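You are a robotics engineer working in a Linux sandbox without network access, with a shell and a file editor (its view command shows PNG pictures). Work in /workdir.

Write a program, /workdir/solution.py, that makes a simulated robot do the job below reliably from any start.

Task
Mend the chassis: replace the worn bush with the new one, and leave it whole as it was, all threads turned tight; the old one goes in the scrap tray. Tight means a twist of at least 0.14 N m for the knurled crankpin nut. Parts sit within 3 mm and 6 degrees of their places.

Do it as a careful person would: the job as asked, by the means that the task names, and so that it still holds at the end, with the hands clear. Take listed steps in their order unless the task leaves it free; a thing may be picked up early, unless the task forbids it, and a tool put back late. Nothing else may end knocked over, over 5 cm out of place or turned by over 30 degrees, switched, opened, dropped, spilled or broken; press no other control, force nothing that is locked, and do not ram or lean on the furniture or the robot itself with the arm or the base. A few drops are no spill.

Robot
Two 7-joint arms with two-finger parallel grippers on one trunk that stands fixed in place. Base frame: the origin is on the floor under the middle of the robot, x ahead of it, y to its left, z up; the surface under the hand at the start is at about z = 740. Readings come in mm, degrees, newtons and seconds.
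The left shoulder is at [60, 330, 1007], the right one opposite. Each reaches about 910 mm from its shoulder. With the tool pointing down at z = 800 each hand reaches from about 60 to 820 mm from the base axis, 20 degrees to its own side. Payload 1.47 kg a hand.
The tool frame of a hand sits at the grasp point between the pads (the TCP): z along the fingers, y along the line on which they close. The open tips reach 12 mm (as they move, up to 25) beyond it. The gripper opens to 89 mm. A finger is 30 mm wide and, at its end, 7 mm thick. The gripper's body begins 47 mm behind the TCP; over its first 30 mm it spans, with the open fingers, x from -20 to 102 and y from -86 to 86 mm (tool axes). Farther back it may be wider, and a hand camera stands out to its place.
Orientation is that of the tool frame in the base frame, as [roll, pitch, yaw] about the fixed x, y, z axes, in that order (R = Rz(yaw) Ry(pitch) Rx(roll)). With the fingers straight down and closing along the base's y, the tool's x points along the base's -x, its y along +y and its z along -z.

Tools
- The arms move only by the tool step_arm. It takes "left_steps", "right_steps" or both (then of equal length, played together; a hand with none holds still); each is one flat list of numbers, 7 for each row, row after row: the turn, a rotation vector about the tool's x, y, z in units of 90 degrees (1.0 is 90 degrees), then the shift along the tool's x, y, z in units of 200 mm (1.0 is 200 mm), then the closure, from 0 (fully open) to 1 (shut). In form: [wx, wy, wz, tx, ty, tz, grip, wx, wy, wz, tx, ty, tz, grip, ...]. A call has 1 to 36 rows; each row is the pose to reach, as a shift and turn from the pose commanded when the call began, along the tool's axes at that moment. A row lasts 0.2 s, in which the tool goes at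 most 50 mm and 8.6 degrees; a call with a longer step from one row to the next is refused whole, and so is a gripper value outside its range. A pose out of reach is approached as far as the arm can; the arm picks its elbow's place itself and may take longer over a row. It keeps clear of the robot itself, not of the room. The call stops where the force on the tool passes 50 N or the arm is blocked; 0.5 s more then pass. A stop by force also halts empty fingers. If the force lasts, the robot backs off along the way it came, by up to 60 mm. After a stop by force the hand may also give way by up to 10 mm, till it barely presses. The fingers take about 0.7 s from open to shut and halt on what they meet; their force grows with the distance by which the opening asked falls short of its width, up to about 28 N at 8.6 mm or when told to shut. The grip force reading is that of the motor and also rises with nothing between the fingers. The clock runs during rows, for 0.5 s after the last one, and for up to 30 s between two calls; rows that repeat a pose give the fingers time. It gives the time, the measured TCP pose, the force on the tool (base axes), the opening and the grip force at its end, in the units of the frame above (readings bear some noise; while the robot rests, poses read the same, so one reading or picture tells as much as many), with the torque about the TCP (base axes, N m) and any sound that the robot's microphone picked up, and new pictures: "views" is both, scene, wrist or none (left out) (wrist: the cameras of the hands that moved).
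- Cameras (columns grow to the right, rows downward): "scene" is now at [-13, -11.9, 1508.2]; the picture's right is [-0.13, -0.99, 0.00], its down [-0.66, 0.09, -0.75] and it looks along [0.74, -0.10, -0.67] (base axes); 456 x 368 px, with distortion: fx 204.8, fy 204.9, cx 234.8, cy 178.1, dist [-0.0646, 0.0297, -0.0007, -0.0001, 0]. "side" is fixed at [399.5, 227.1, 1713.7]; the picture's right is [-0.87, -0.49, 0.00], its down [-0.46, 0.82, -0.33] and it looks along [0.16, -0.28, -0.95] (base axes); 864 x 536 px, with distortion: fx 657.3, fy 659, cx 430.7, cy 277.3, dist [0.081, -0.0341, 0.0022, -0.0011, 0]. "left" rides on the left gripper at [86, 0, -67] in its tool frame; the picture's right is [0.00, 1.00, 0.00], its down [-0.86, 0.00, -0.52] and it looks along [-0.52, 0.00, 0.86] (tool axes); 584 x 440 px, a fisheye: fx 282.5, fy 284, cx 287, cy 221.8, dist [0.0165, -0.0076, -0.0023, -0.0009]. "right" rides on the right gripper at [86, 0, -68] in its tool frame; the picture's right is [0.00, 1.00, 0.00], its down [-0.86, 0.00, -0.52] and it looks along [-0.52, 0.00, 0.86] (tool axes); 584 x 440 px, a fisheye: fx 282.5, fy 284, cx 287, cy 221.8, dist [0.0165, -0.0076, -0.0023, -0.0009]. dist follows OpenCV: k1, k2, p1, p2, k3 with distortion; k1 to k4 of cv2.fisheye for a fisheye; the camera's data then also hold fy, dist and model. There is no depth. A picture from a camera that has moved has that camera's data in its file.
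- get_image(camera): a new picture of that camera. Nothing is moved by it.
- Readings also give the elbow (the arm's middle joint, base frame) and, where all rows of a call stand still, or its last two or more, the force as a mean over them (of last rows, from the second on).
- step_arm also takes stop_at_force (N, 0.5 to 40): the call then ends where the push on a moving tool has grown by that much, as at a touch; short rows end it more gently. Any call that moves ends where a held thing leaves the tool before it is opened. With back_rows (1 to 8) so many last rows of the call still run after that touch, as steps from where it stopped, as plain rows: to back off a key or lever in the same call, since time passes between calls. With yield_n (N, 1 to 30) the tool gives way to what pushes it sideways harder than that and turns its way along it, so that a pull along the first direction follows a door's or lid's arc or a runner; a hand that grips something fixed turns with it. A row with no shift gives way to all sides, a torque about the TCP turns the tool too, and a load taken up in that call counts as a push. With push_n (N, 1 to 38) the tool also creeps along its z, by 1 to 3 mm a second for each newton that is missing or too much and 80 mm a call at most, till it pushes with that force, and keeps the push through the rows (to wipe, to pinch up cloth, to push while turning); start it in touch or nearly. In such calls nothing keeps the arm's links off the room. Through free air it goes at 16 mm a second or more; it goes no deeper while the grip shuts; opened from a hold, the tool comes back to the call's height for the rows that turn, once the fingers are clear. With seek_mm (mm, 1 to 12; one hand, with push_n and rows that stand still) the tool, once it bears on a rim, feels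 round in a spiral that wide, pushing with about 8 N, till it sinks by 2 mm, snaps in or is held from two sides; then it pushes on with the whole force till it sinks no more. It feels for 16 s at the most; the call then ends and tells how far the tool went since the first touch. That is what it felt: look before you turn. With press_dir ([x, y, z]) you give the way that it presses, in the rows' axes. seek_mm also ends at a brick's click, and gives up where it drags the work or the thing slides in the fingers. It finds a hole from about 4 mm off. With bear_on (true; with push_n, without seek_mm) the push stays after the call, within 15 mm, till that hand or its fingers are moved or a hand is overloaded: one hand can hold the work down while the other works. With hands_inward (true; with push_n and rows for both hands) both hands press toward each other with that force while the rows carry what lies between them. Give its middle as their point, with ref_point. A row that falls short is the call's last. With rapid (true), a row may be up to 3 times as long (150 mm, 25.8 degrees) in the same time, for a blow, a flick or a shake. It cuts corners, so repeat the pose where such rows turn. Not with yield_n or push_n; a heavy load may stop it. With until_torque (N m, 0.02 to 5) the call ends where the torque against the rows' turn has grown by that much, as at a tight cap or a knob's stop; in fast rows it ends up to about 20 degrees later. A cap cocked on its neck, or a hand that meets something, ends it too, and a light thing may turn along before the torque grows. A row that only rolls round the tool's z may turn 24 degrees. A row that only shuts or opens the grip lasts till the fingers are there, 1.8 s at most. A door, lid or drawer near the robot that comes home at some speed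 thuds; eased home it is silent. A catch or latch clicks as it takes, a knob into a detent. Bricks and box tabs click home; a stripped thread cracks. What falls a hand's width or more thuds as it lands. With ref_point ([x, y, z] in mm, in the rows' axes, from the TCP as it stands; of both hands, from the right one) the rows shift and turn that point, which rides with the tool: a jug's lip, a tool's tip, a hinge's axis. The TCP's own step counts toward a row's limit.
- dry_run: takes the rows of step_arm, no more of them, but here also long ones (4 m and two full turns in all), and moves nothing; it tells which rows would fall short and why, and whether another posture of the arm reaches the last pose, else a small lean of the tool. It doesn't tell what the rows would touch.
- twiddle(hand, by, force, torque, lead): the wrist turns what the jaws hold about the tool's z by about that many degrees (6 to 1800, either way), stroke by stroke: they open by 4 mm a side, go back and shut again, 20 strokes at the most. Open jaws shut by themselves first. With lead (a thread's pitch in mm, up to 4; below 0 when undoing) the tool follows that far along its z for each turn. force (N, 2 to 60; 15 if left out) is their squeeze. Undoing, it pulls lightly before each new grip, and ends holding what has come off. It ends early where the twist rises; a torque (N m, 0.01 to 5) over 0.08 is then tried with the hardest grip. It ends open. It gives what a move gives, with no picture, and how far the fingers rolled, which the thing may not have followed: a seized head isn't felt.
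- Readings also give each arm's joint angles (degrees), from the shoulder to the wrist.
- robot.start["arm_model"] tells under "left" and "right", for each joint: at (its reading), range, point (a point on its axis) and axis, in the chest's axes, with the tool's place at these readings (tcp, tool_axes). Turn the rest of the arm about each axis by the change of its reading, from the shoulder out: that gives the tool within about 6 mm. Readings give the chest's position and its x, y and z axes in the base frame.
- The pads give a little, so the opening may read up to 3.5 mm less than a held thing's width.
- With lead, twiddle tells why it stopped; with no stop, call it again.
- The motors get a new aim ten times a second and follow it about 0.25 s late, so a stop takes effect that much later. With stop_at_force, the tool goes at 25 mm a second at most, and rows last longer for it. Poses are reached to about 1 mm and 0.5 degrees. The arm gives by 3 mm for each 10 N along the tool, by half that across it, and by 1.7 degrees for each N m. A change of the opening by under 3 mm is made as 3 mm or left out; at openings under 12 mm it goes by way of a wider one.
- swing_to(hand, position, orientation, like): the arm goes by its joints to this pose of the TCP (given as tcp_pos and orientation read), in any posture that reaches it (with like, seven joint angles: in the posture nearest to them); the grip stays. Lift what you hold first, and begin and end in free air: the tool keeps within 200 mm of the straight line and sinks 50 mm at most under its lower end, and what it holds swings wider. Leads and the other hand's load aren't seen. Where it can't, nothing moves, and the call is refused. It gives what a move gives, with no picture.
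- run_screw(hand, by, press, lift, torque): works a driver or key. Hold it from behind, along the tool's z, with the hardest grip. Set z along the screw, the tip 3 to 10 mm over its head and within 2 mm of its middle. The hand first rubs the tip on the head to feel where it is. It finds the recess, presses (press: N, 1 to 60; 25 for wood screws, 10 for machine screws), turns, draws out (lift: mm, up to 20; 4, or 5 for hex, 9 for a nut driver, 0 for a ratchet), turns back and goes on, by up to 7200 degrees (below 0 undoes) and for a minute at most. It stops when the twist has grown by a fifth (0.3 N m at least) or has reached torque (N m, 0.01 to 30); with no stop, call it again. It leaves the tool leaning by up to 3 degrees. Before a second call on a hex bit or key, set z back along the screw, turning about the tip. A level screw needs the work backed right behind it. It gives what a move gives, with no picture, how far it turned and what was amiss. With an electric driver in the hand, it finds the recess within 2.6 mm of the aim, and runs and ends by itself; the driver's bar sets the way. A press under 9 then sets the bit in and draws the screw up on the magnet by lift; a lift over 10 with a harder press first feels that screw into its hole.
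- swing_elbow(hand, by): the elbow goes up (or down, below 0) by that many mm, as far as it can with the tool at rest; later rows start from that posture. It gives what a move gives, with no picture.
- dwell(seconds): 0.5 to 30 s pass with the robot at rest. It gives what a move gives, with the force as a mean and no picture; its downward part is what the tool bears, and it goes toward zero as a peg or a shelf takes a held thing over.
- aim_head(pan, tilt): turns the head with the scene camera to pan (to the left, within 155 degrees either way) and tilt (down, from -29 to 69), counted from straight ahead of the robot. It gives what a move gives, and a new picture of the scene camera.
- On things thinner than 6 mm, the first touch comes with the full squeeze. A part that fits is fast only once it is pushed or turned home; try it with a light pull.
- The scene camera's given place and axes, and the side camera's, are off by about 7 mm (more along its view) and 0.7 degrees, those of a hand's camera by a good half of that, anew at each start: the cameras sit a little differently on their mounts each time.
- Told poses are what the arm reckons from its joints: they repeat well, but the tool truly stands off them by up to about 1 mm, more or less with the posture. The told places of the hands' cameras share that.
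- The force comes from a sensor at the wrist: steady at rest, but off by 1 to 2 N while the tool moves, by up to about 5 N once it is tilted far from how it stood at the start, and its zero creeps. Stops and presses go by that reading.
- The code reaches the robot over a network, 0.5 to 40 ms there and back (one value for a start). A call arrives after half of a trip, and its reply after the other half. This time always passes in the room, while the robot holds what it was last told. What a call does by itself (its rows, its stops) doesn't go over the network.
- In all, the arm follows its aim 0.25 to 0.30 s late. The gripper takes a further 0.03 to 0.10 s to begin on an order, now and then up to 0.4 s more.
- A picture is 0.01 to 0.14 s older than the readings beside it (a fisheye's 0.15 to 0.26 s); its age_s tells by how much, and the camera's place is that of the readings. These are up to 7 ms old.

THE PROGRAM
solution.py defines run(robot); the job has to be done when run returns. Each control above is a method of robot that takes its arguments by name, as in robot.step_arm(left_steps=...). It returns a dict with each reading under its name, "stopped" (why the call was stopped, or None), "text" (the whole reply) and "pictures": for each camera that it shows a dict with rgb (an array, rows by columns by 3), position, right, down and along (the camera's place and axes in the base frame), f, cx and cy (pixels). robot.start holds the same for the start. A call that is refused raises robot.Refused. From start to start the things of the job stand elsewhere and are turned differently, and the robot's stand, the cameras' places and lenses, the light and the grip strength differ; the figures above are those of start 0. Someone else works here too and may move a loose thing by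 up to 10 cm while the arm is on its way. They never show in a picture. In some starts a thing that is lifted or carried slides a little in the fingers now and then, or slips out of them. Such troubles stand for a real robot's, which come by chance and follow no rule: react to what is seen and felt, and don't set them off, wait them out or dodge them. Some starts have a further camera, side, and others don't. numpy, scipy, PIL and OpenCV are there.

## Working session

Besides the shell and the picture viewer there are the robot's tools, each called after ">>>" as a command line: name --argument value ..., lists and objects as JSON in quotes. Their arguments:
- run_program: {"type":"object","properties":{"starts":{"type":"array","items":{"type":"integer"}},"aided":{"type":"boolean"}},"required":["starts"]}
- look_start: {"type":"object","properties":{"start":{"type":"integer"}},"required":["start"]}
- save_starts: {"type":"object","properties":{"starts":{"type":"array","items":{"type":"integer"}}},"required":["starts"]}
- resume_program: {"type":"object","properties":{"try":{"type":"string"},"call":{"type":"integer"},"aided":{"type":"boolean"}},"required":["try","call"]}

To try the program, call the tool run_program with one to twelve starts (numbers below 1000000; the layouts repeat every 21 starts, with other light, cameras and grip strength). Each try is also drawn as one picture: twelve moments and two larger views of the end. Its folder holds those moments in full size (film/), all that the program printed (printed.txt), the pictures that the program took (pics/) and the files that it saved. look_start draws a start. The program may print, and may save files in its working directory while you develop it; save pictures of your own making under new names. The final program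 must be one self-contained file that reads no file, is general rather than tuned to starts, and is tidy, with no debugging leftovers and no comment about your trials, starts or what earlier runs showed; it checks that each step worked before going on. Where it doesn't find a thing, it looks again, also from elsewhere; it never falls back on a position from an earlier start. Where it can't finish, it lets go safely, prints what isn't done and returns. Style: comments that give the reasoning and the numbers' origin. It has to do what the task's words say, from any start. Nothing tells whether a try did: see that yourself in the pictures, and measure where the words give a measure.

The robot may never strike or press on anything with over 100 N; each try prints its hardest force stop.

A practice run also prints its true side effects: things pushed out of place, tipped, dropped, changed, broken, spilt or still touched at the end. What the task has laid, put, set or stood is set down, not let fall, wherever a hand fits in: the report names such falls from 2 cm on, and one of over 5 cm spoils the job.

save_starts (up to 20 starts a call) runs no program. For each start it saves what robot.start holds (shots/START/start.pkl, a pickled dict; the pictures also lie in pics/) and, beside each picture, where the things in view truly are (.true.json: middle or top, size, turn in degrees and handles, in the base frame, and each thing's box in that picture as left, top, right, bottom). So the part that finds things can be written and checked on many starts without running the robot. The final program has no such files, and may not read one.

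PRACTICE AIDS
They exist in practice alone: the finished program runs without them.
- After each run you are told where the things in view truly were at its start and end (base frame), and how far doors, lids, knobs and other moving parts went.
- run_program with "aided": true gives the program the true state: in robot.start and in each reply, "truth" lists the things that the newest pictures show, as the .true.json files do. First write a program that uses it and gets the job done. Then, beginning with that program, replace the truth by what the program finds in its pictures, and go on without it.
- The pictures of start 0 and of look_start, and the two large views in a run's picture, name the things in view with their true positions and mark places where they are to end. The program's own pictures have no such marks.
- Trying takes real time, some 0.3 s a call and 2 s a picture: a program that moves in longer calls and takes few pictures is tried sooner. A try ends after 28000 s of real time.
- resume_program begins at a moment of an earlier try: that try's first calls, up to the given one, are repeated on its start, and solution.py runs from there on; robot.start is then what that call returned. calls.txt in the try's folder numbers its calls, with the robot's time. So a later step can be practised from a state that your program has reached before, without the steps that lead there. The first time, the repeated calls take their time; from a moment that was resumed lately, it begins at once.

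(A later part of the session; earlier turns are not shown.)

View /tmp/all_side.png

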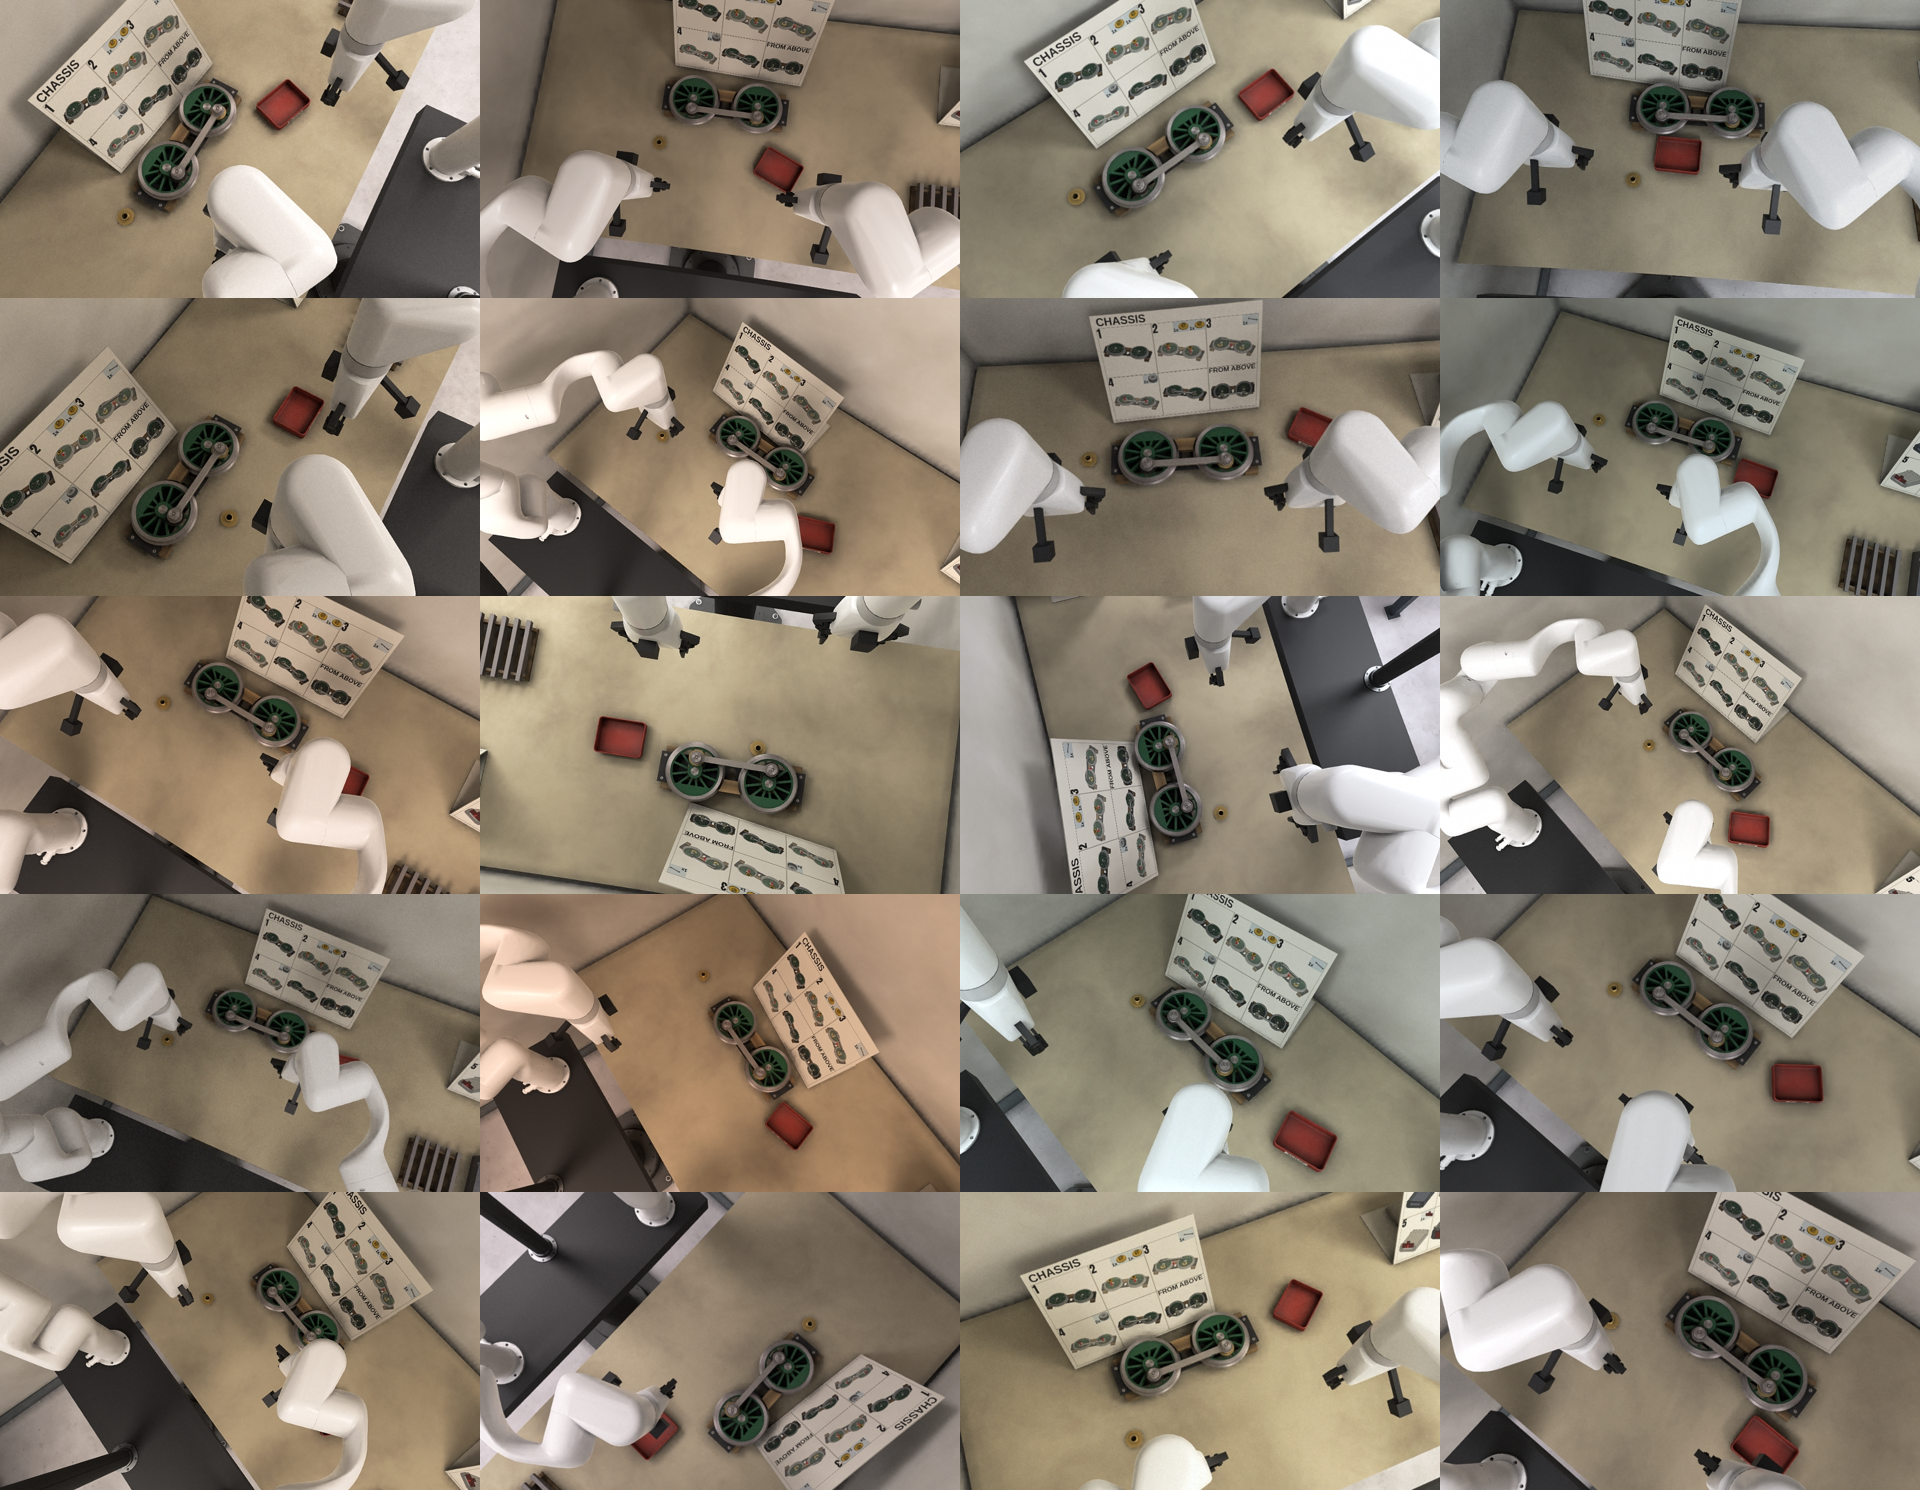

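View /tmp/all_scene.png

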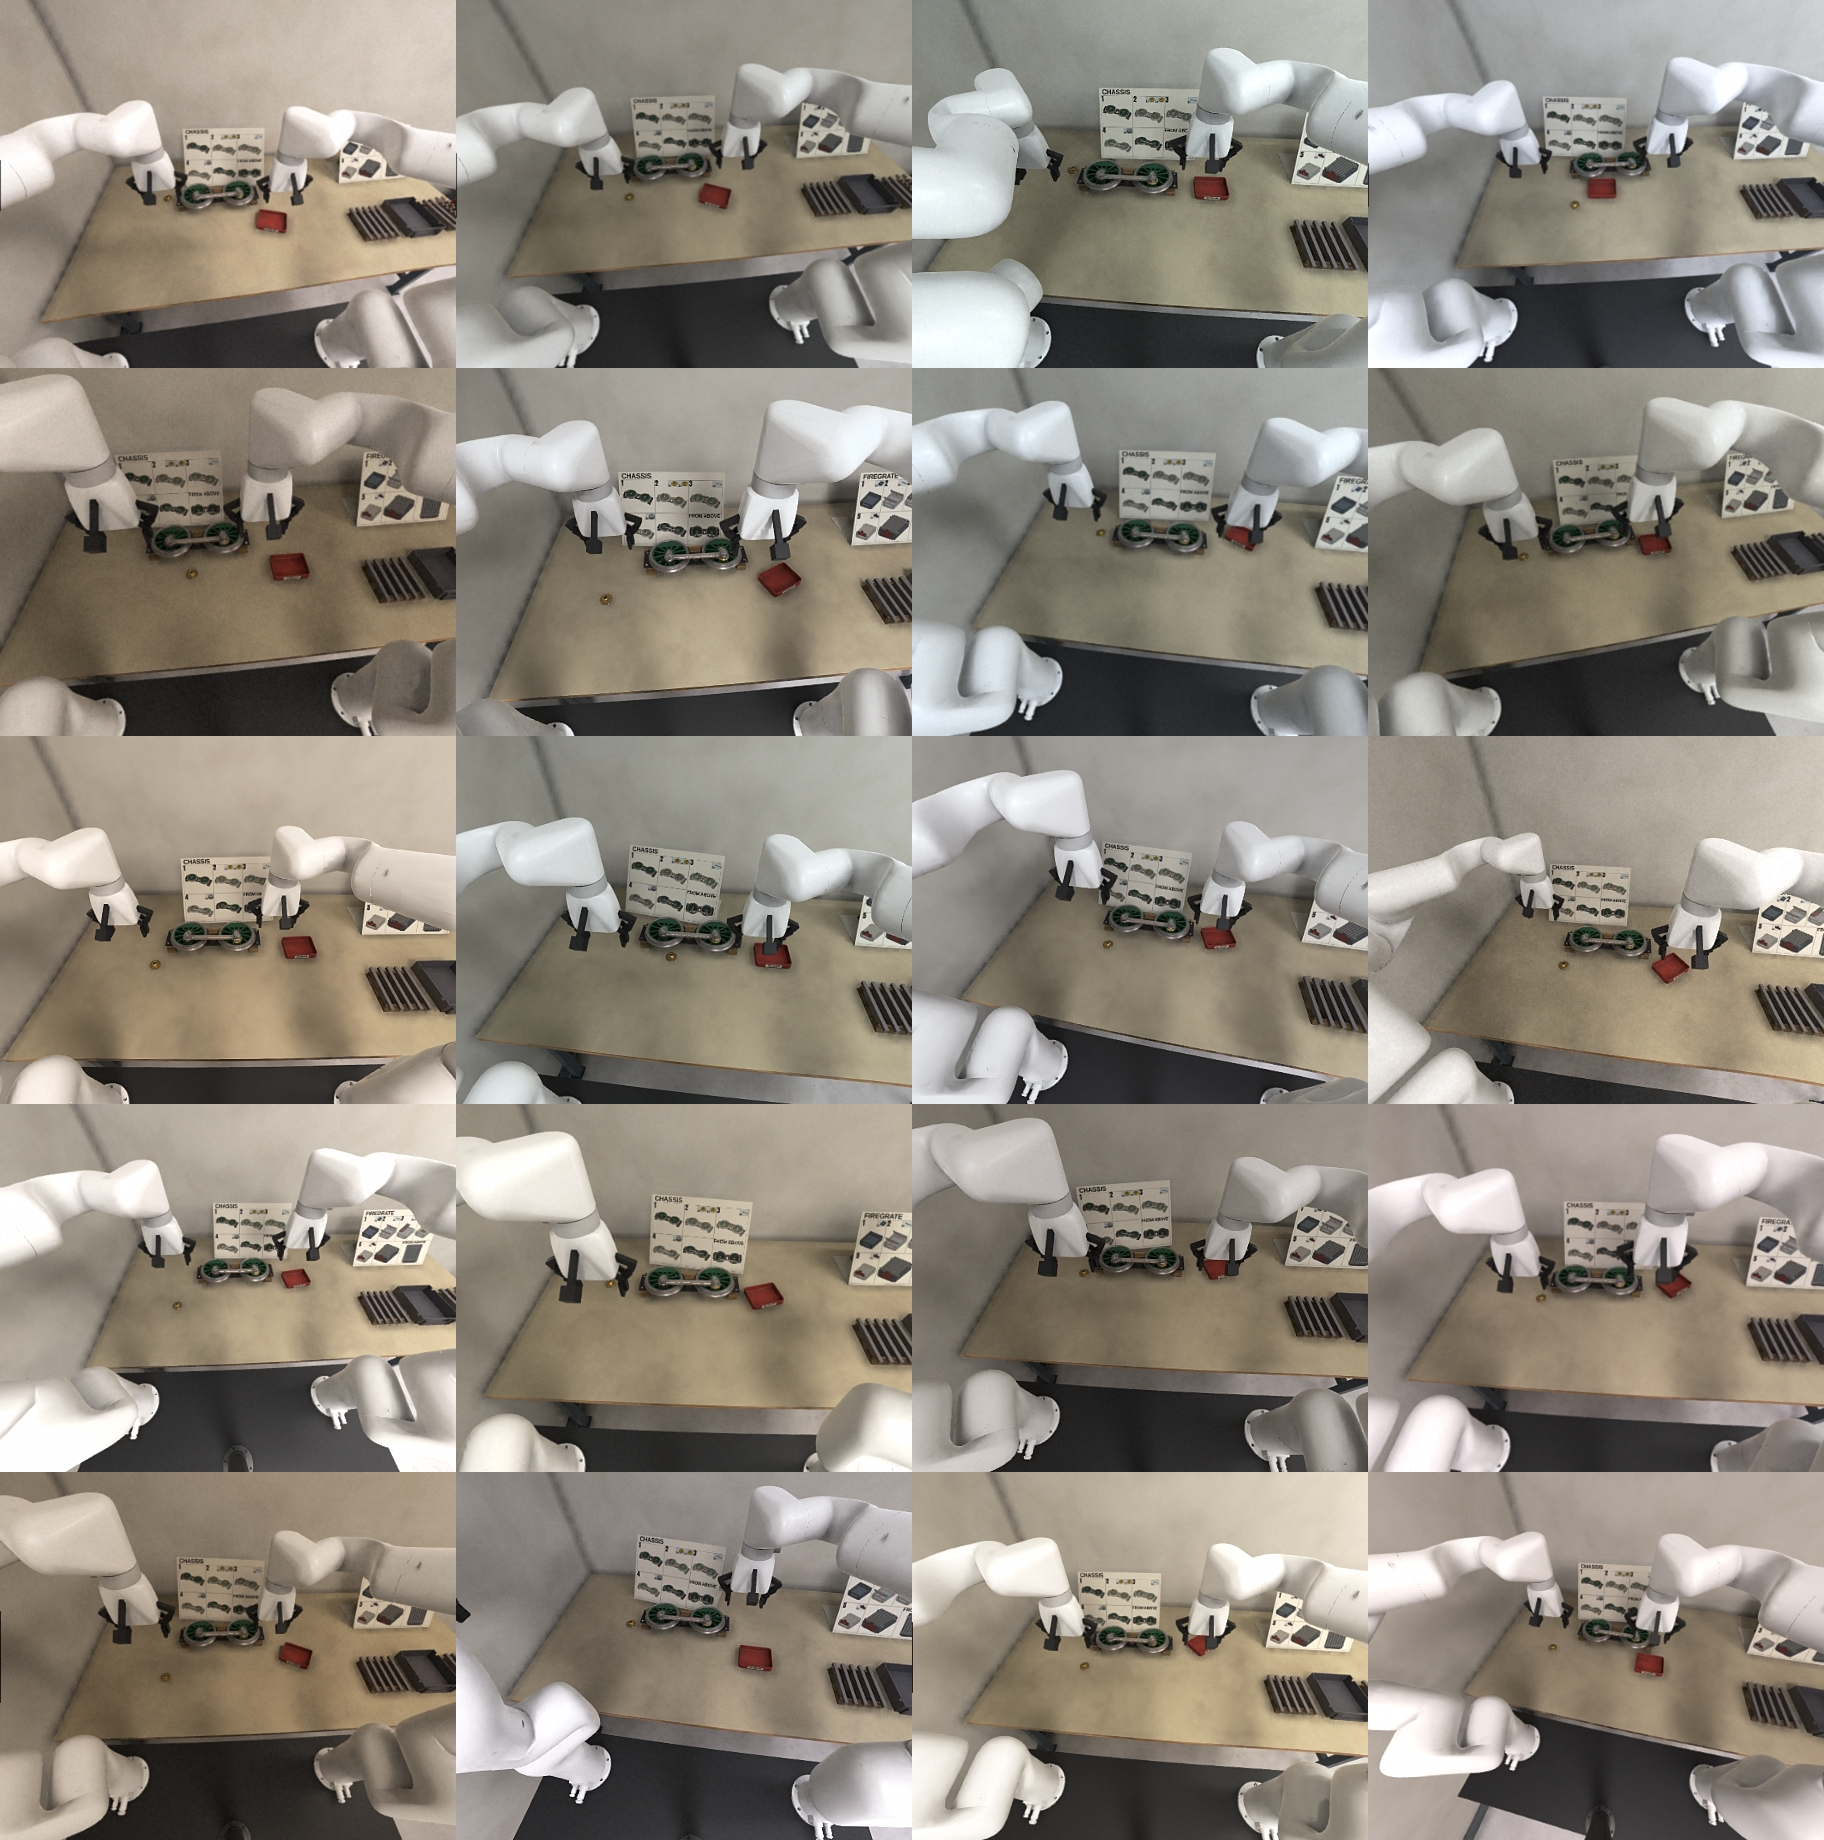

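```bash
cd /workdir; python3 - <<'E'
from PIL import Image
a=Image.open('shots/0/pics/000_side.png').crop((40,0,460,420)).resize((1260,1260),Image.LANCZOS); a.save('/tmp/a.png')
a=Image.open('shots/6/pics/000_side.png').crop((200,0,680,360)).resize((1440,1080),Image.LANCZOS); a.save('/tmp/b.png')
E
grep -l leaflet shots/*/pics/*.true.json | head -1 | xargs cat
```

```text
{"time_s": 0.0, "things": [{"name": "new bush", "centre": [560.0, 259.0, 747.0], "size": [44.0, 44.0, 14.0], "yaw": 90.0, "tilt": 0, "foot_top_z": [740.0, 754.0], "box": [230, 120, 267, 156]}, {"name": "crankpin bush", "centre": [659.0, -20.0, 808.0], "size": [44.0, 44.0, 14.0], "yaw": -90.0, "tilt": 0, "foot_top_z": [801.0, 815.0], "box": [57, 219, 79, 245]}, {"name": "short coupling rod", "centre": [659.0, 80.0, 810.0], "size": [236.0, 36.0, 10.0], "yaw": -90.0, "tilt": 0, "foot_top_z": [805.0, 815.0], "box": [56, 222, 199, 252]}, {"name": "knurled crankpin nut", "centre": [659.0, 180.0, 822.0], "size": [26.0, 26.0, 12.0], "yaw": -90.0, "tilt": 0, "foot_top_z": [816.0, 829.0], "box": [171, 230, 194, 254]}, {"name": "knurled crankpin nut", "centre": [659.0, -20.0, 822.0], "size": [26.0, 26.0, 12.0], "yaw": -90.0, "tilt": 0, "foot_top_z": [816.0, 829.0], "box": [53, 230, 70, 249]}, {"name": "worn bush", "centre": [659.0, 180.0, 808.0], "size": [44.0, 44.0, 14.0], "yaw": -90.0, "tilt": 0, "foot_top_z": [801.0, 815.0], "box": [170, 217, 204, 247]}, {"name": "tray", "top": [590.0, -198.0, 744.0], "size": [124.0, 94.0], "yaw": -52.0}, {"name": "scrap tray", "centre": [590.0, -198.0, 754.0], "size": [130.0, 100.0, 28.0], "yaw": -52.0, "tilt": 0, "foot_top_z": [740.0, 768.0], "box": [-12, 132, 43, 224]}, {"name": "chassis leaflet", "centre": [938.0, 206.0, 873.0], "size": [420.0, 193.0, 265.0], "yaw": -89.0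, "tilt": 0, "foot_top_z": [740.0, 1005.0], "box": [121, 291, 369, 434]}]}
```

View /tmp/a.png

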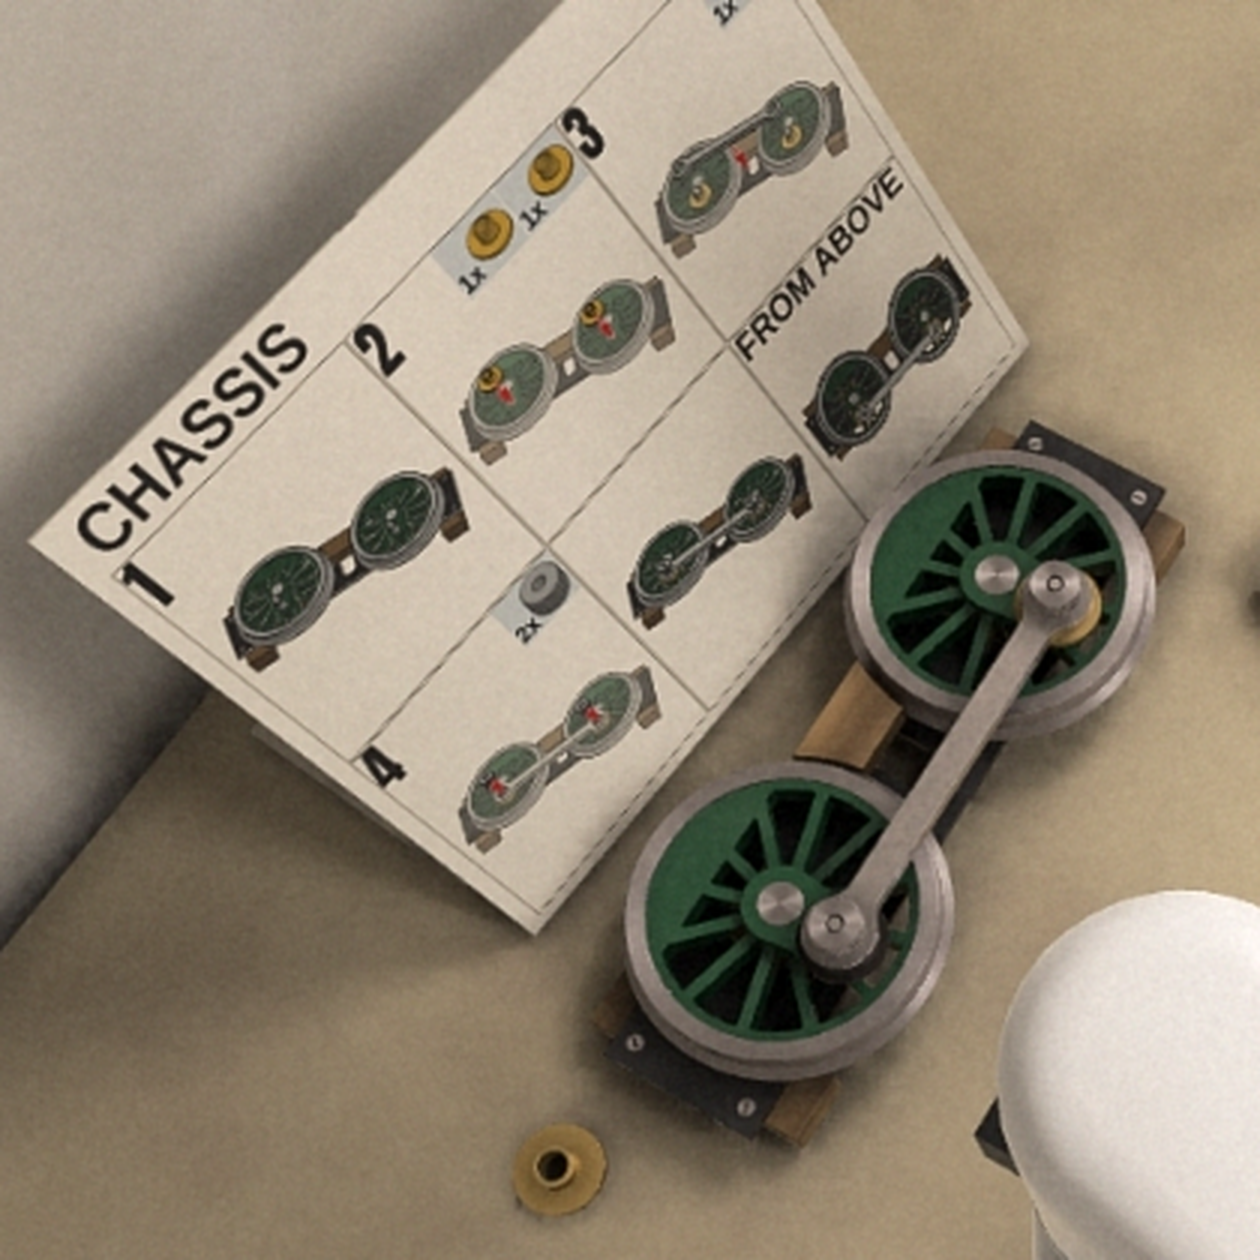

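```bash
cd /workdir; cat > lib.py <<'E'
import numpy as np, cv2, math
from scipy.spatial.transform import Rotation as Rot
def down(yaw=0.0, pitch=0.0, roll=0.0):
    return (Rot.from_euler('z',yaw,degrees=True)*Rot.from_euler('y',pitch,degrees=True)*Rot.from_euler('x',roll,degrees=True)*Rot.from_euler('xyz',[180,0,180],degrees=True)).as_matrix()
def clos(w): return float(np.clip(1-w/88.7,0,1))
class Bot:
    def __init__(s,robot):
        s.r=robot; s.last=robot.start; s.grip={'left':0.0,'right':0.0}
    def pos(s,h): return np.array(s.last[h+'_tcp_pos'],float)
    def rot(s,h): return Rot.from_euler('xyz',s.last[h+'_orientation'],degrees=True).as_matrix()
    def upd(s,r):
        s.last={**s.last,**r}; return r
    def rows(s,h,p,R=None,grip=None,step=40,astep=8,hold=0):
        p0,R0=s.pos(h),s.rot(h)
        R=R0 if R is None else R
        if grip is not None: s.grip[h]=grip
        d=R0.T@(np.array(p,float)-p0); w=Rot.from_matrix(R0.T@R).as_rotvec(degrees=True)
        n=max(1,math.ceil(np.linalg.norm(d)/step),math.ceil(np.linalg.norm(w)/astep))
        out=[]
        for i in list(range(1,n+1))+[n]*hold:
            out+=list(w*i/n/90)+list(d*i/n/200)+[s.grip[h]]
        return [float(x) for x in out]
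    def move(s,h,p,R=None,grip=None,step=40,astep=8,hold=0,views='none',**k):
        r=s.r.step_arm(**{h+'_steps':s.rows(h,p,R,grip,step,astep,hold)},views=views,**k)
        s.upd(r); s.show(h,r); return r
    def still(s,h,n=1,grip=None,**k):
        if grip is not None: s.grip[h]=grip
        r=s.r.step_arm(**{h+'_steps':[0,0,0,0,0,0,s.grip[h]]*n},views='none',**k)
        s.upd(r); s.show(h,r); return r
    def show(s,h,r):
        print(f"  t={r['time_s']} {h} p={r[h+'_tcp_pos']} o={r[h+'_orientation']} F={r[h+'_wrist_force']} M={r[h+'_moment']} w={r[h+'_width']} gf={r[h+'_gripper_force']} stop={r['stopped']}")
    def extra(s,r):
        for l in r['text'].split('\n'):
            if not l.startswith(('left_','right_','chest','head pan','time_s')): print('    |',l[:400])
    def pic(s,c):
        return s.r.get_image(camera=c)
def truth(r,name):
    return [t for t in r.get('truth',[]) if t['name']==name]
E
cat > mk.sh <<'E'
#!/bin/bash
cat lib.py $1 > solution.py
E
chmod +x mk.sh
cat > e1.py <<'E'
def run(robot):
    b=Bot(robot)
    print(robot.start['truth'])
    P=np.array([659,80,829.]); Q=np.array([659,-120,829.])
    h='left'
    r=b.move(h,P+[0,0,120],down(),views='wrist'); print(r['text']); print(r.keys())
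    r=b.move(h,P+[0,0,50],down(),views='wrist')
    r=b.move(h,P+[0,0,20],down(),views='wrist')
    r=b.move(h,P+[-60,0,20],down(),views='wrist')
    r=b.move(h,P+[-90,0,-10],down(0,-35),views='wrist')
    r=b.move(h,P+[0,0,60],down(),views='none')
    r=b.move(h,[732,236,900],down(),views='none')
    r=b.move(h,[732,236,800],down(),views='wrist')
    r=b.move(h,[700,260,780],down(0,-30),views='wrist')
    r=b.move(h,[600,300,950],down(),views='none')
    h='right'
    r=b.move(h,Q+[0,0,50],down(),views='wrist')
    r=b.move(h,Q+[-90,0,-10],down(0,-35),views='wrist')
    r=b.move(h,Q+[0,100,100],down(),views='wrist')
    r=b.pic('right'); print(r.keys(), r['text'])
E
./mk.sh e1.py
```

```text
(no output)
```

>>> run_program --starts '[0]' --aided true

```text
start 0: the program ran to its end; ended at 24 s after 14 calls; force stops 0; side effects: none; picture: runs/002_start0/film.png
truly, at the start (base frame, mm): new bush middle [732.0, 236.0, 747.0], turned -63.0 degrees; crankpin bush middle [659.0, -120.0, 808.0], turned -90.0 degrees; short coupling rod middle [659.0, -20.0, 810.0], turned -90.0 degrees; knurled crankpin nut middle [659.0, 80.0, 822.0], turned -90.0 degrees; knurled crankpin nut middle [659.0, -120.0, 822.0], turned -90.0 degrees; worn bush middle [659.0, 80.0, 808.0], turned -90.0 degrees; tray top [521.0, -252.0, 744.0], turned -109.0 degrees; scrap tray middle [521.0, -252.0, 754.0], turned -109.0 degrees
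truly, at the end (base frame, mm): new bush middle [732.0, 236.0, 747.0], turned -63.0 degrees; crankpin bush middle [659.0, -120.0, 808.0], turned -90.0 degrees; short coupling rod middle [659.0, -20.0, 810.0], turned -90.0 degrees; knurled crankpin nut middle [659.0, 80.0, 822.0], turned -90.0 degrees; knurled crankpin nut middle [659.0, -120.0, 822.0], turned -90.0 degrees; worn bush middle [659.0, 80.0, 808.0], turned -90.0 degrees; tray top [521.0, -252.0, 744.0], turned -109.0 degrees; chassis leaflet middle [886.0, -72.0, 873.0], turned -95.0 degrees; scrap tray middle [521.0, -252.0, 754.0], turned -109.0 degrees
p_pos: [410.0, -215.3, 1039.5]
right_orientation: [-179.9, 0.1, 180.0]
right_wrist_force: [0.0, 0.0, 0.0]
right_moment: [0.0, 0.0, 0.0]
right_width: 88.7
right_gripper_force: 0.1
right_joint angles: [78.9, -35.1, -46.8, 125.1, -25.2, 81.5, -138.2]
right_elbow: [70.9, -473.9, 1267.1]
left joints allow a turn about the tool's z of: [20.0, -350.0]
chest position: [-0.1, -0.0, 1007.0]
chest axes: [[1.0, 0.0, 0.0], [0.0, 1.0, 0.0], [0.0, 0.0, 1.0]]
head pan, tilt: [-7.6, 41.8]
dict_keys(['stopped', 'text', 'time_s', 'left_tcp_pos', 'left_orientation', 'left_wrist_force', 'left_moment', 'left_width', 'left_gripper_force', 'left_joint angles', 'left_elbow', 'right_tcp_pos', 'right_orientation', 'right_wrist_force', 'right_moment', 'right_width', 'right_gripper_force', 'right_joint angles', 'right_elbow', "left joints allow a turn about the tool's z of", 'chest position', 'chest axes', 'head pan, tilt', 'truth', 'pictures'])
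  t=4.7 left p=[658.2, 80.0, 877.7] o=[180.0, -0.1, 180.0] F=[-0.1, -0.1, 0.4] M=[0.01, 0.0, 0.01] w=88.7 gf=0.1 stop=None
  t=5.5 left p=[660.3, 79.5, 850.7] o=[-179.9, 0.0, 180.0] F=[0.2, -0.2, 0.6] M=[0.01, 0.02, 0.01] w=88.7 gf=0.1 stop=None
  t=6.5 left p=[598.3, 80.4, 847.5] o=[180.0, 0.1, 180.0] F=[0.1, -0.2, 0.0] M=[0.05, 0.03, 0.0] w=88.7 gf=0.0 stop=None
  t=8.0 left p=[569.5, 80.7, 819.5] o=[179.9, 34.7, 179.8] F=[0.4, -0.2, -0.1] M=[0.04, 0.04, 0.01] w=88.7 gf=0.1 stop=None
  t=9.6 left p=[658.0, 79.3, 888.8] o=[-179.9, 0.3, -179.9] F=[-0.2, 0.0, 0.0] M=[0.0, -0.03, 0.01] w=88.7 gf=0.0 stop=None
  t=12.0 left p=[731.9, 235.4, 899.4] o=[-180.0, -0.1, -179.9] F=[0.2, -0.2, -0.2] M=[0.03, 0.04, -0.01] w=88.7 gf=0.1 stop=None
  t=14.0 left p=[732.4, 237.2, 802.0] o=[-180.0, -0.1, -179.9] F=[0.1, -0.4, 0.2] M=[0.07, 0.01, 0.0] w=88.7 gf=0.0 stop=None
  t=16.1 left p=[700.1, 259.7, 778.7] o=[179.8, 30.3, 179.5] F=[0.1, -0.2, 0.0] M=[0.03, 0.02, 0.01] w=88.7 gf=0.1 stop=None
  t=18.1 left p=[600.6, 300.2, 950.3] o=[-179.8, 0.2, -179.9] F=[-0.3, 0.1, 0.4] M=[0.0, -0.05, -0.01] w=88.7 gf=0.1 stop=None
  t=20.4 right p=[659.1, -120.0, 878.6] o=[179.9, -0.1, 180.0] F=[0.1, 0.1, 0.1] M=[-0.01, 0.0, 0.0] w=88.7 gf=0.1 stop=None
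  t=22.2 right p=[568.0, -120.3, 818.7] o=[-179.7, 35.0, 180.0] F=[1.1, -0.2, -0.4] M=[0.03, 0.1, 0.01] w=88.7 gf=0.0 stop=None
  t=24.1 right p=[655.9, -23.5, 925.8] o=[179.8, 1.1, -179.6] F=[0.6, -0.6, 0.1] M=[0.06, 0.09, -0.01] w=88.7 gf=0.1 stop=None
dict_keys(['stopped', 'text', 'taken', 'truth', 'pictures']) taken
```

```bash
cd /workdir; ls runs/002_start0 runs/002_start0/pics; cat runs/002_start0/calls.txt | cut -c1-200; head -c 2500 runs/002_start0/printed.txt | tail -c 1300
cat > sheet.py <<'E'
import sys
from PIL import Image, ImageDraw
out=sys.argv[1]; n=int(sys.argv[2]); fs=sys.argv[3:]
ims=[Image.open(f).convert('RGB') for f in fs]
w=max(i.width for i in ims); h=max(i.height for i in ims)
W=Image.new('RGB',(w*n,h*((len(ims)+n-1)//n)))
for k,i in enumerate(ims):
    ImageDraw.Draw(i).text((3,3),fs[k].split('/')[-1],fill=(255,255,0))
    W.paste(i,((k%n)*w,(k//n)*h))
W.save(out)
E
python3 sheet.py /tmp/a.png 3 $(ls runs/002_start0/pics/*.png | grep -v 000_ | head -9)
```

```text
runs/002_start0:
calls.txt
film
film.png
pics
printed.txt
solution.py

runs/002_start0/pics:
000_left.json
000_left.png
000_right.json
000_right.png
000_scene.json
000_scene.png
000_side.json
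000_side.png
001_left.json
001_left.png
002_left.json
002_left.png
003_left.json
003_left.png
005_left.json
005_left.png
006_left.json
006_left.png
010_left.json
010_left.png
011_left.json
011_left.png
014_right.json
014_right.png
015_right.json
015_right.png
016_right.json
016_right.png
018_right.json
018_right.png
1 2.9 s step_arm
2 4.7 s step_arm
3 5.5 s step_arm
4 6.5 s step_arm
5 8.0 s step_arm
6 9.6 s step_arm
7 12.0 s step_arm
8 14.0 s step_arm
9 16.1 s step_arm
10 18.1 s step_arm
11 20.4 s step_arm
12 22.2 s step_arm
13 24.1 s step_arm
14 24.1 s get_image
8.7 gf=0.2 stop=None
time_s: 2.9
left_tcp_pos: [659.4, 79.8, 950.0]
left_orientation: [180.0, 0.0, 180.0]
left_wrist_force: [-0.1, 0.0, 0.0]
left_moment: [0.01, 0.0, 0.0]
left_width: 88.7
left_gripper_force: 0.2
left_joint angles: [30.5, 38.7, -12.6, 65.8, 8.1, 76.3, -161.4]
left_elbow: [258.0, 227.1, 1203.1]
right_tcp_pos: [410.0, -215.3, 1039.5]
right_orientation: [-179.9, 0.1, 180.0]
right_wrist_force: [0.0, 0.0, 0.0]
right_moment: [0.0, 0.0, 0.0]
right_width: 88.7
right_gripper_force: 0.1
right_joint angles: [78.9, -35.1, -46.8, 125.1, -25.2, 81.5, -138.2]
right_elbow: [70.9, -473.9, 1267.1]
left joints allow a turn about the tool's z of: [20.0, -350.0]
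chest position: [-0.1, -0.0, 1007.0]
chest axes: [[1.0, 0.0, 0.0], [0.0, 1.0, 0.0], [0.0, 0.0, 1.0]]
head pan, tilt: [-7.6, 41.8]
dict_keys(['stopped', 'text', 'time_s', 'left_tcp_pos', 'left_orientation', 'left_wrist_force', 'left_moment', 'left_width', 'left_gripper_force', 'left_joint angles', 'left_elbow', 'right_tcp_pos', 'right_orientation', 'right_wrist_force', 'right_moment', 'right_width', 'right_gripper_force', 'right_joint angles', 'right_elbow', "left joints allow a turn about the tool's z of", 'chest position', 'chest axes', 'head pan, tilt', 'truth', 'pictures'])
  t=4.7 left p=[658.2, 80.0, 877.7] o=[180.0, -0.1
```

View /tmp/a.png

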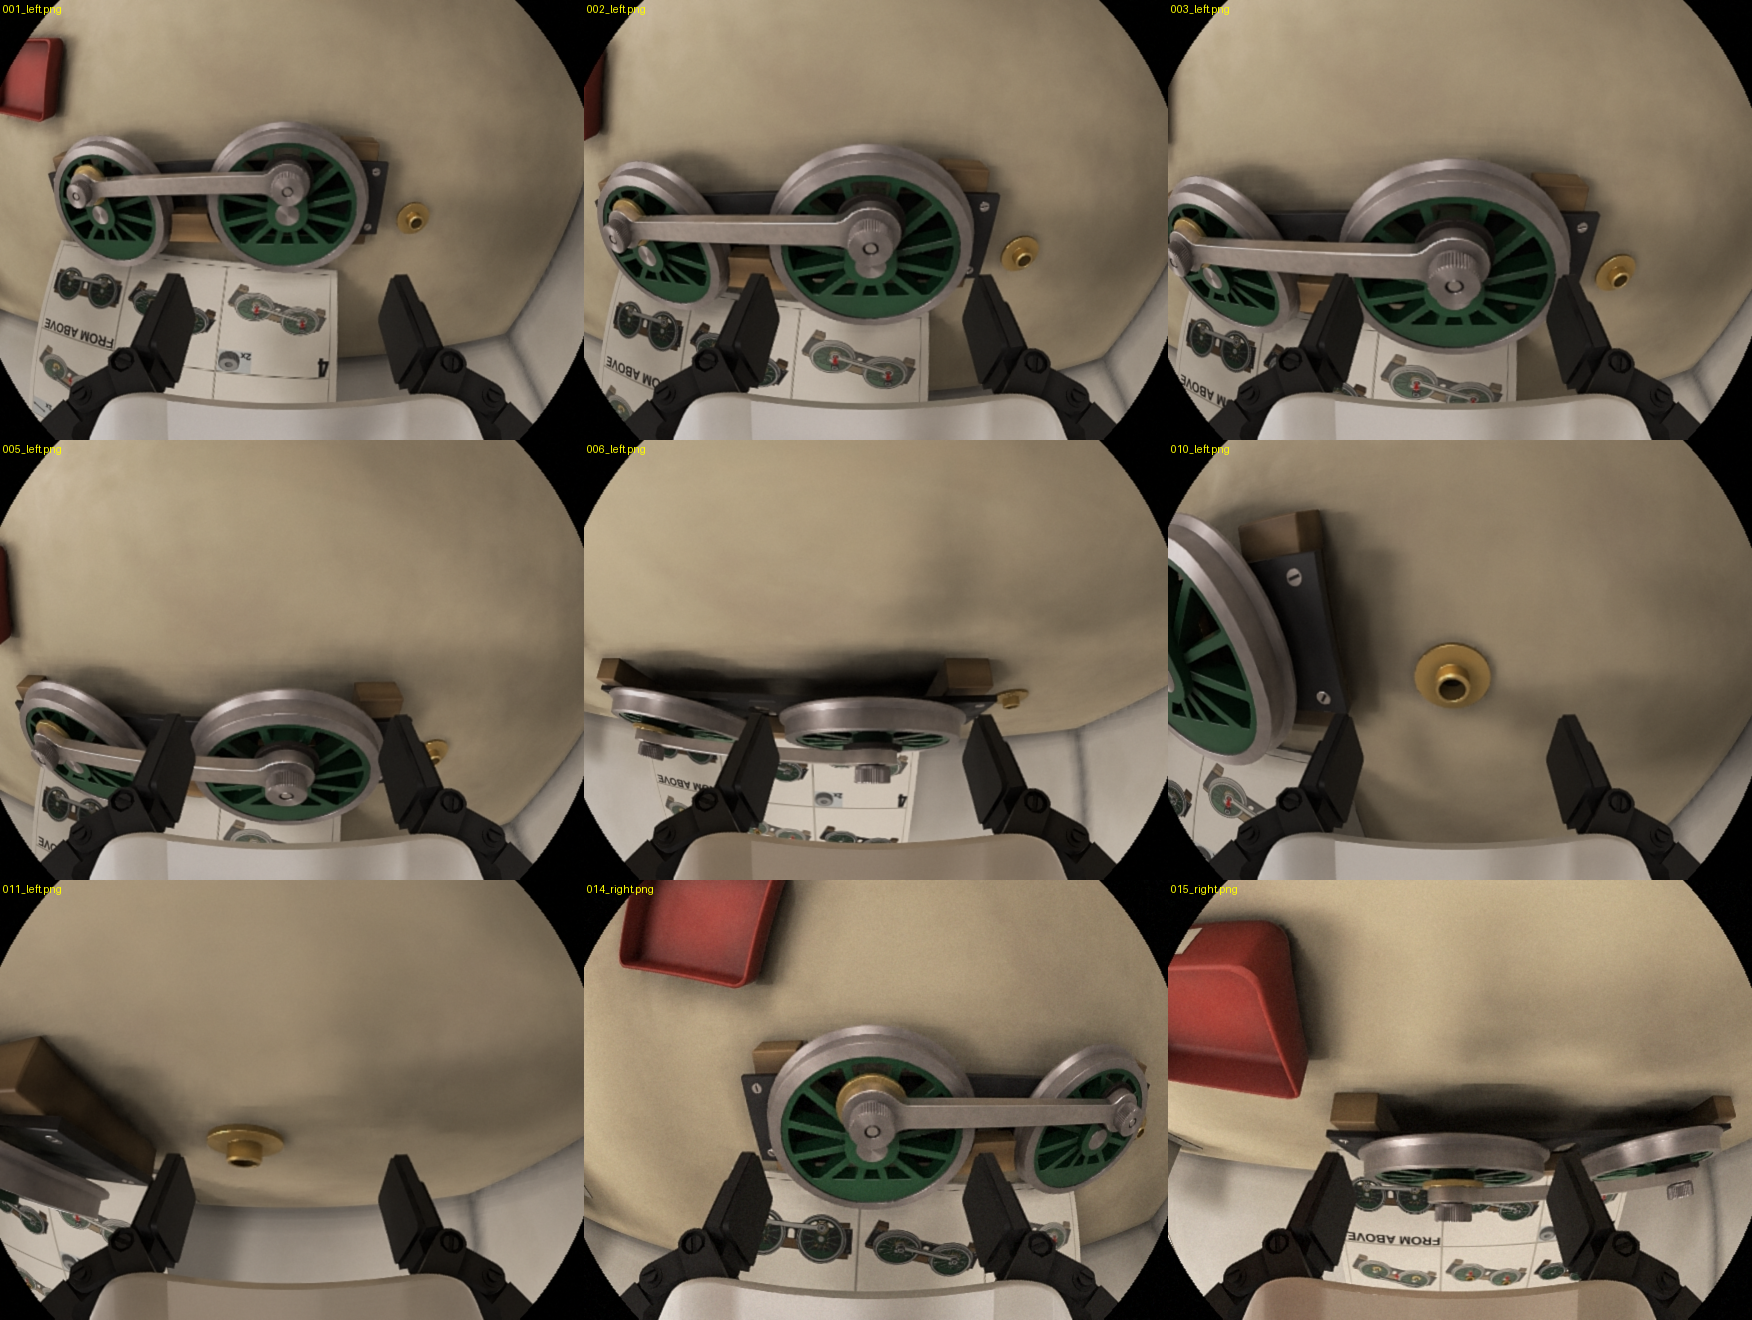

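```bash
cd /workdir; cat > crop.py <<'E'
import sys
from PIL import Image, ImageDraw
# crop.py out ncol scale  file:cx:cy:hw:hh ...
out=sys.argv[1]; n=int(sys.argv[2]); sc=float(sys.argv[3]); ims=[]
for a in sys.argv[4:]:
    f,cx,cy,hw,hh=a.split(':'); cx,cy,hw,hh=map(int,(cx,cy,hw,hh))
    i=Image.open(f).convert('RGB').crop((cx-hw,cy-hh,cx+hw,cy+hh)); i=i.resize((int(i.width*sc),int(i.height*sc)),Image.BICUBIC)
    ImageDraw.Draw(i).text((3,3),f.split('/')[-1],fill=(255,255,0)); ims.append(i)
w=max(i.width for i in ims); h=max(i.height for i in ims)
W=Image.new('RGB',(w*n,h*((len(ims)+n-1)//n)))
for k,i in enumerate(ims): W.paste(i,((k%n)*w,(k//n)*h))
W.save(out)
E
P=runs/002_start0/pics; python3 crop.py /tmp/a.png 3 4.5 $P/003_left.png:287:265:60:55 $P/014_right.png:287:235:60:55 $P/010_left.png:287:235:60:55 $P/006_left.png:287:320:60:55 $P/015_right.png:287:320:60:55 $P/011_left.png:245:265:60:55
```

```text
(no output)
```

View /tmp/a.png

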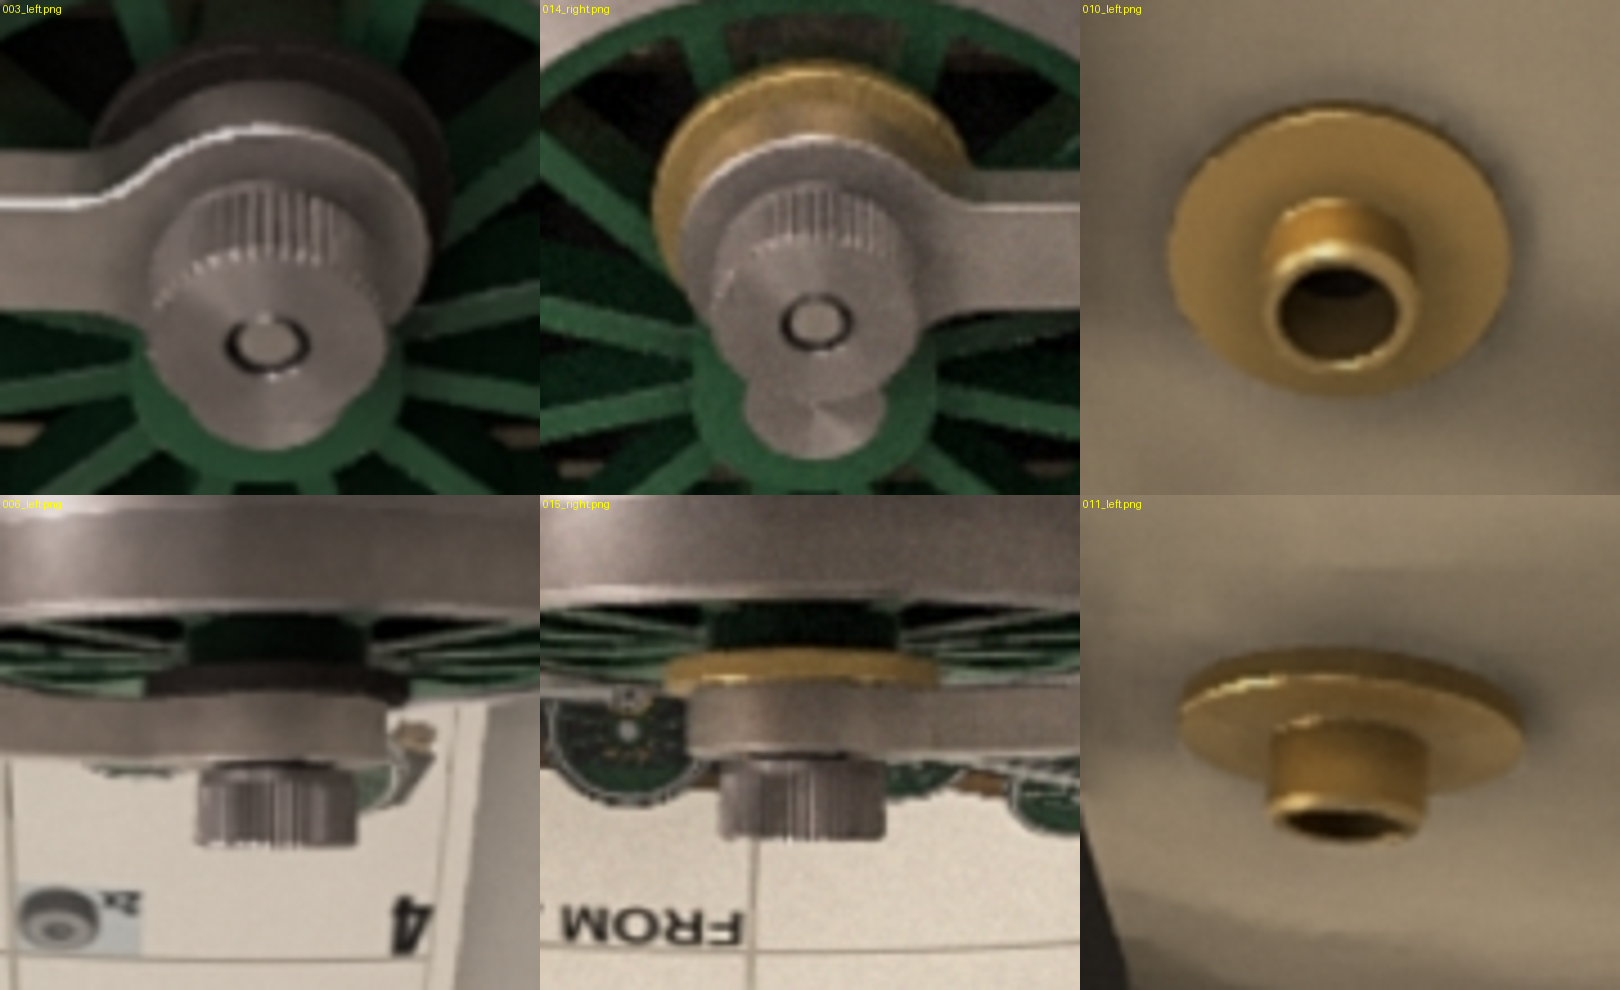

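```bash
cd /workdir; cat > e2.py <<'E'
def run(robot):
    b=Bot(robot)
    h='left'
    T=np.array([480,200,740.])
    for w in (88.7,60,44,34,26,18,0):
        b.move(h,T+[0,0,34],down(),grip=clos(w),hold=3)
        r=b.move(h,T+[0,0,5],down(),step=1,stop_at_force=3)
        b.extra(r)
        b.still(h,3)
    b.move(h,T+[0,0,150],down(),grip=clos(40))
    P=np.array([659,80,829.])
    b.move(h,P+[0,0,60],down(),hold=2)
    b.move(h,P+[0,0,13.5],down(),step=10,hold=2,views='wrist')
    b.still(h,4,grip=1.0)
    b.pic(h)
    for i in range(3):
        r=b.upd(robot.twiddle(hand=h,by=-1800,lead=-1.25,force=20)); b.show(h,r); b.extra(r)
        b.pic(h)
        if r[h+'_width']<28: break
    b.grip[h]=1
    b.move(h,b.pos(h)+[0,0,30],step=5,stop_at_force=8,views='wrist')
E
./mk.sh e2.py
```

```text
(no output)
```

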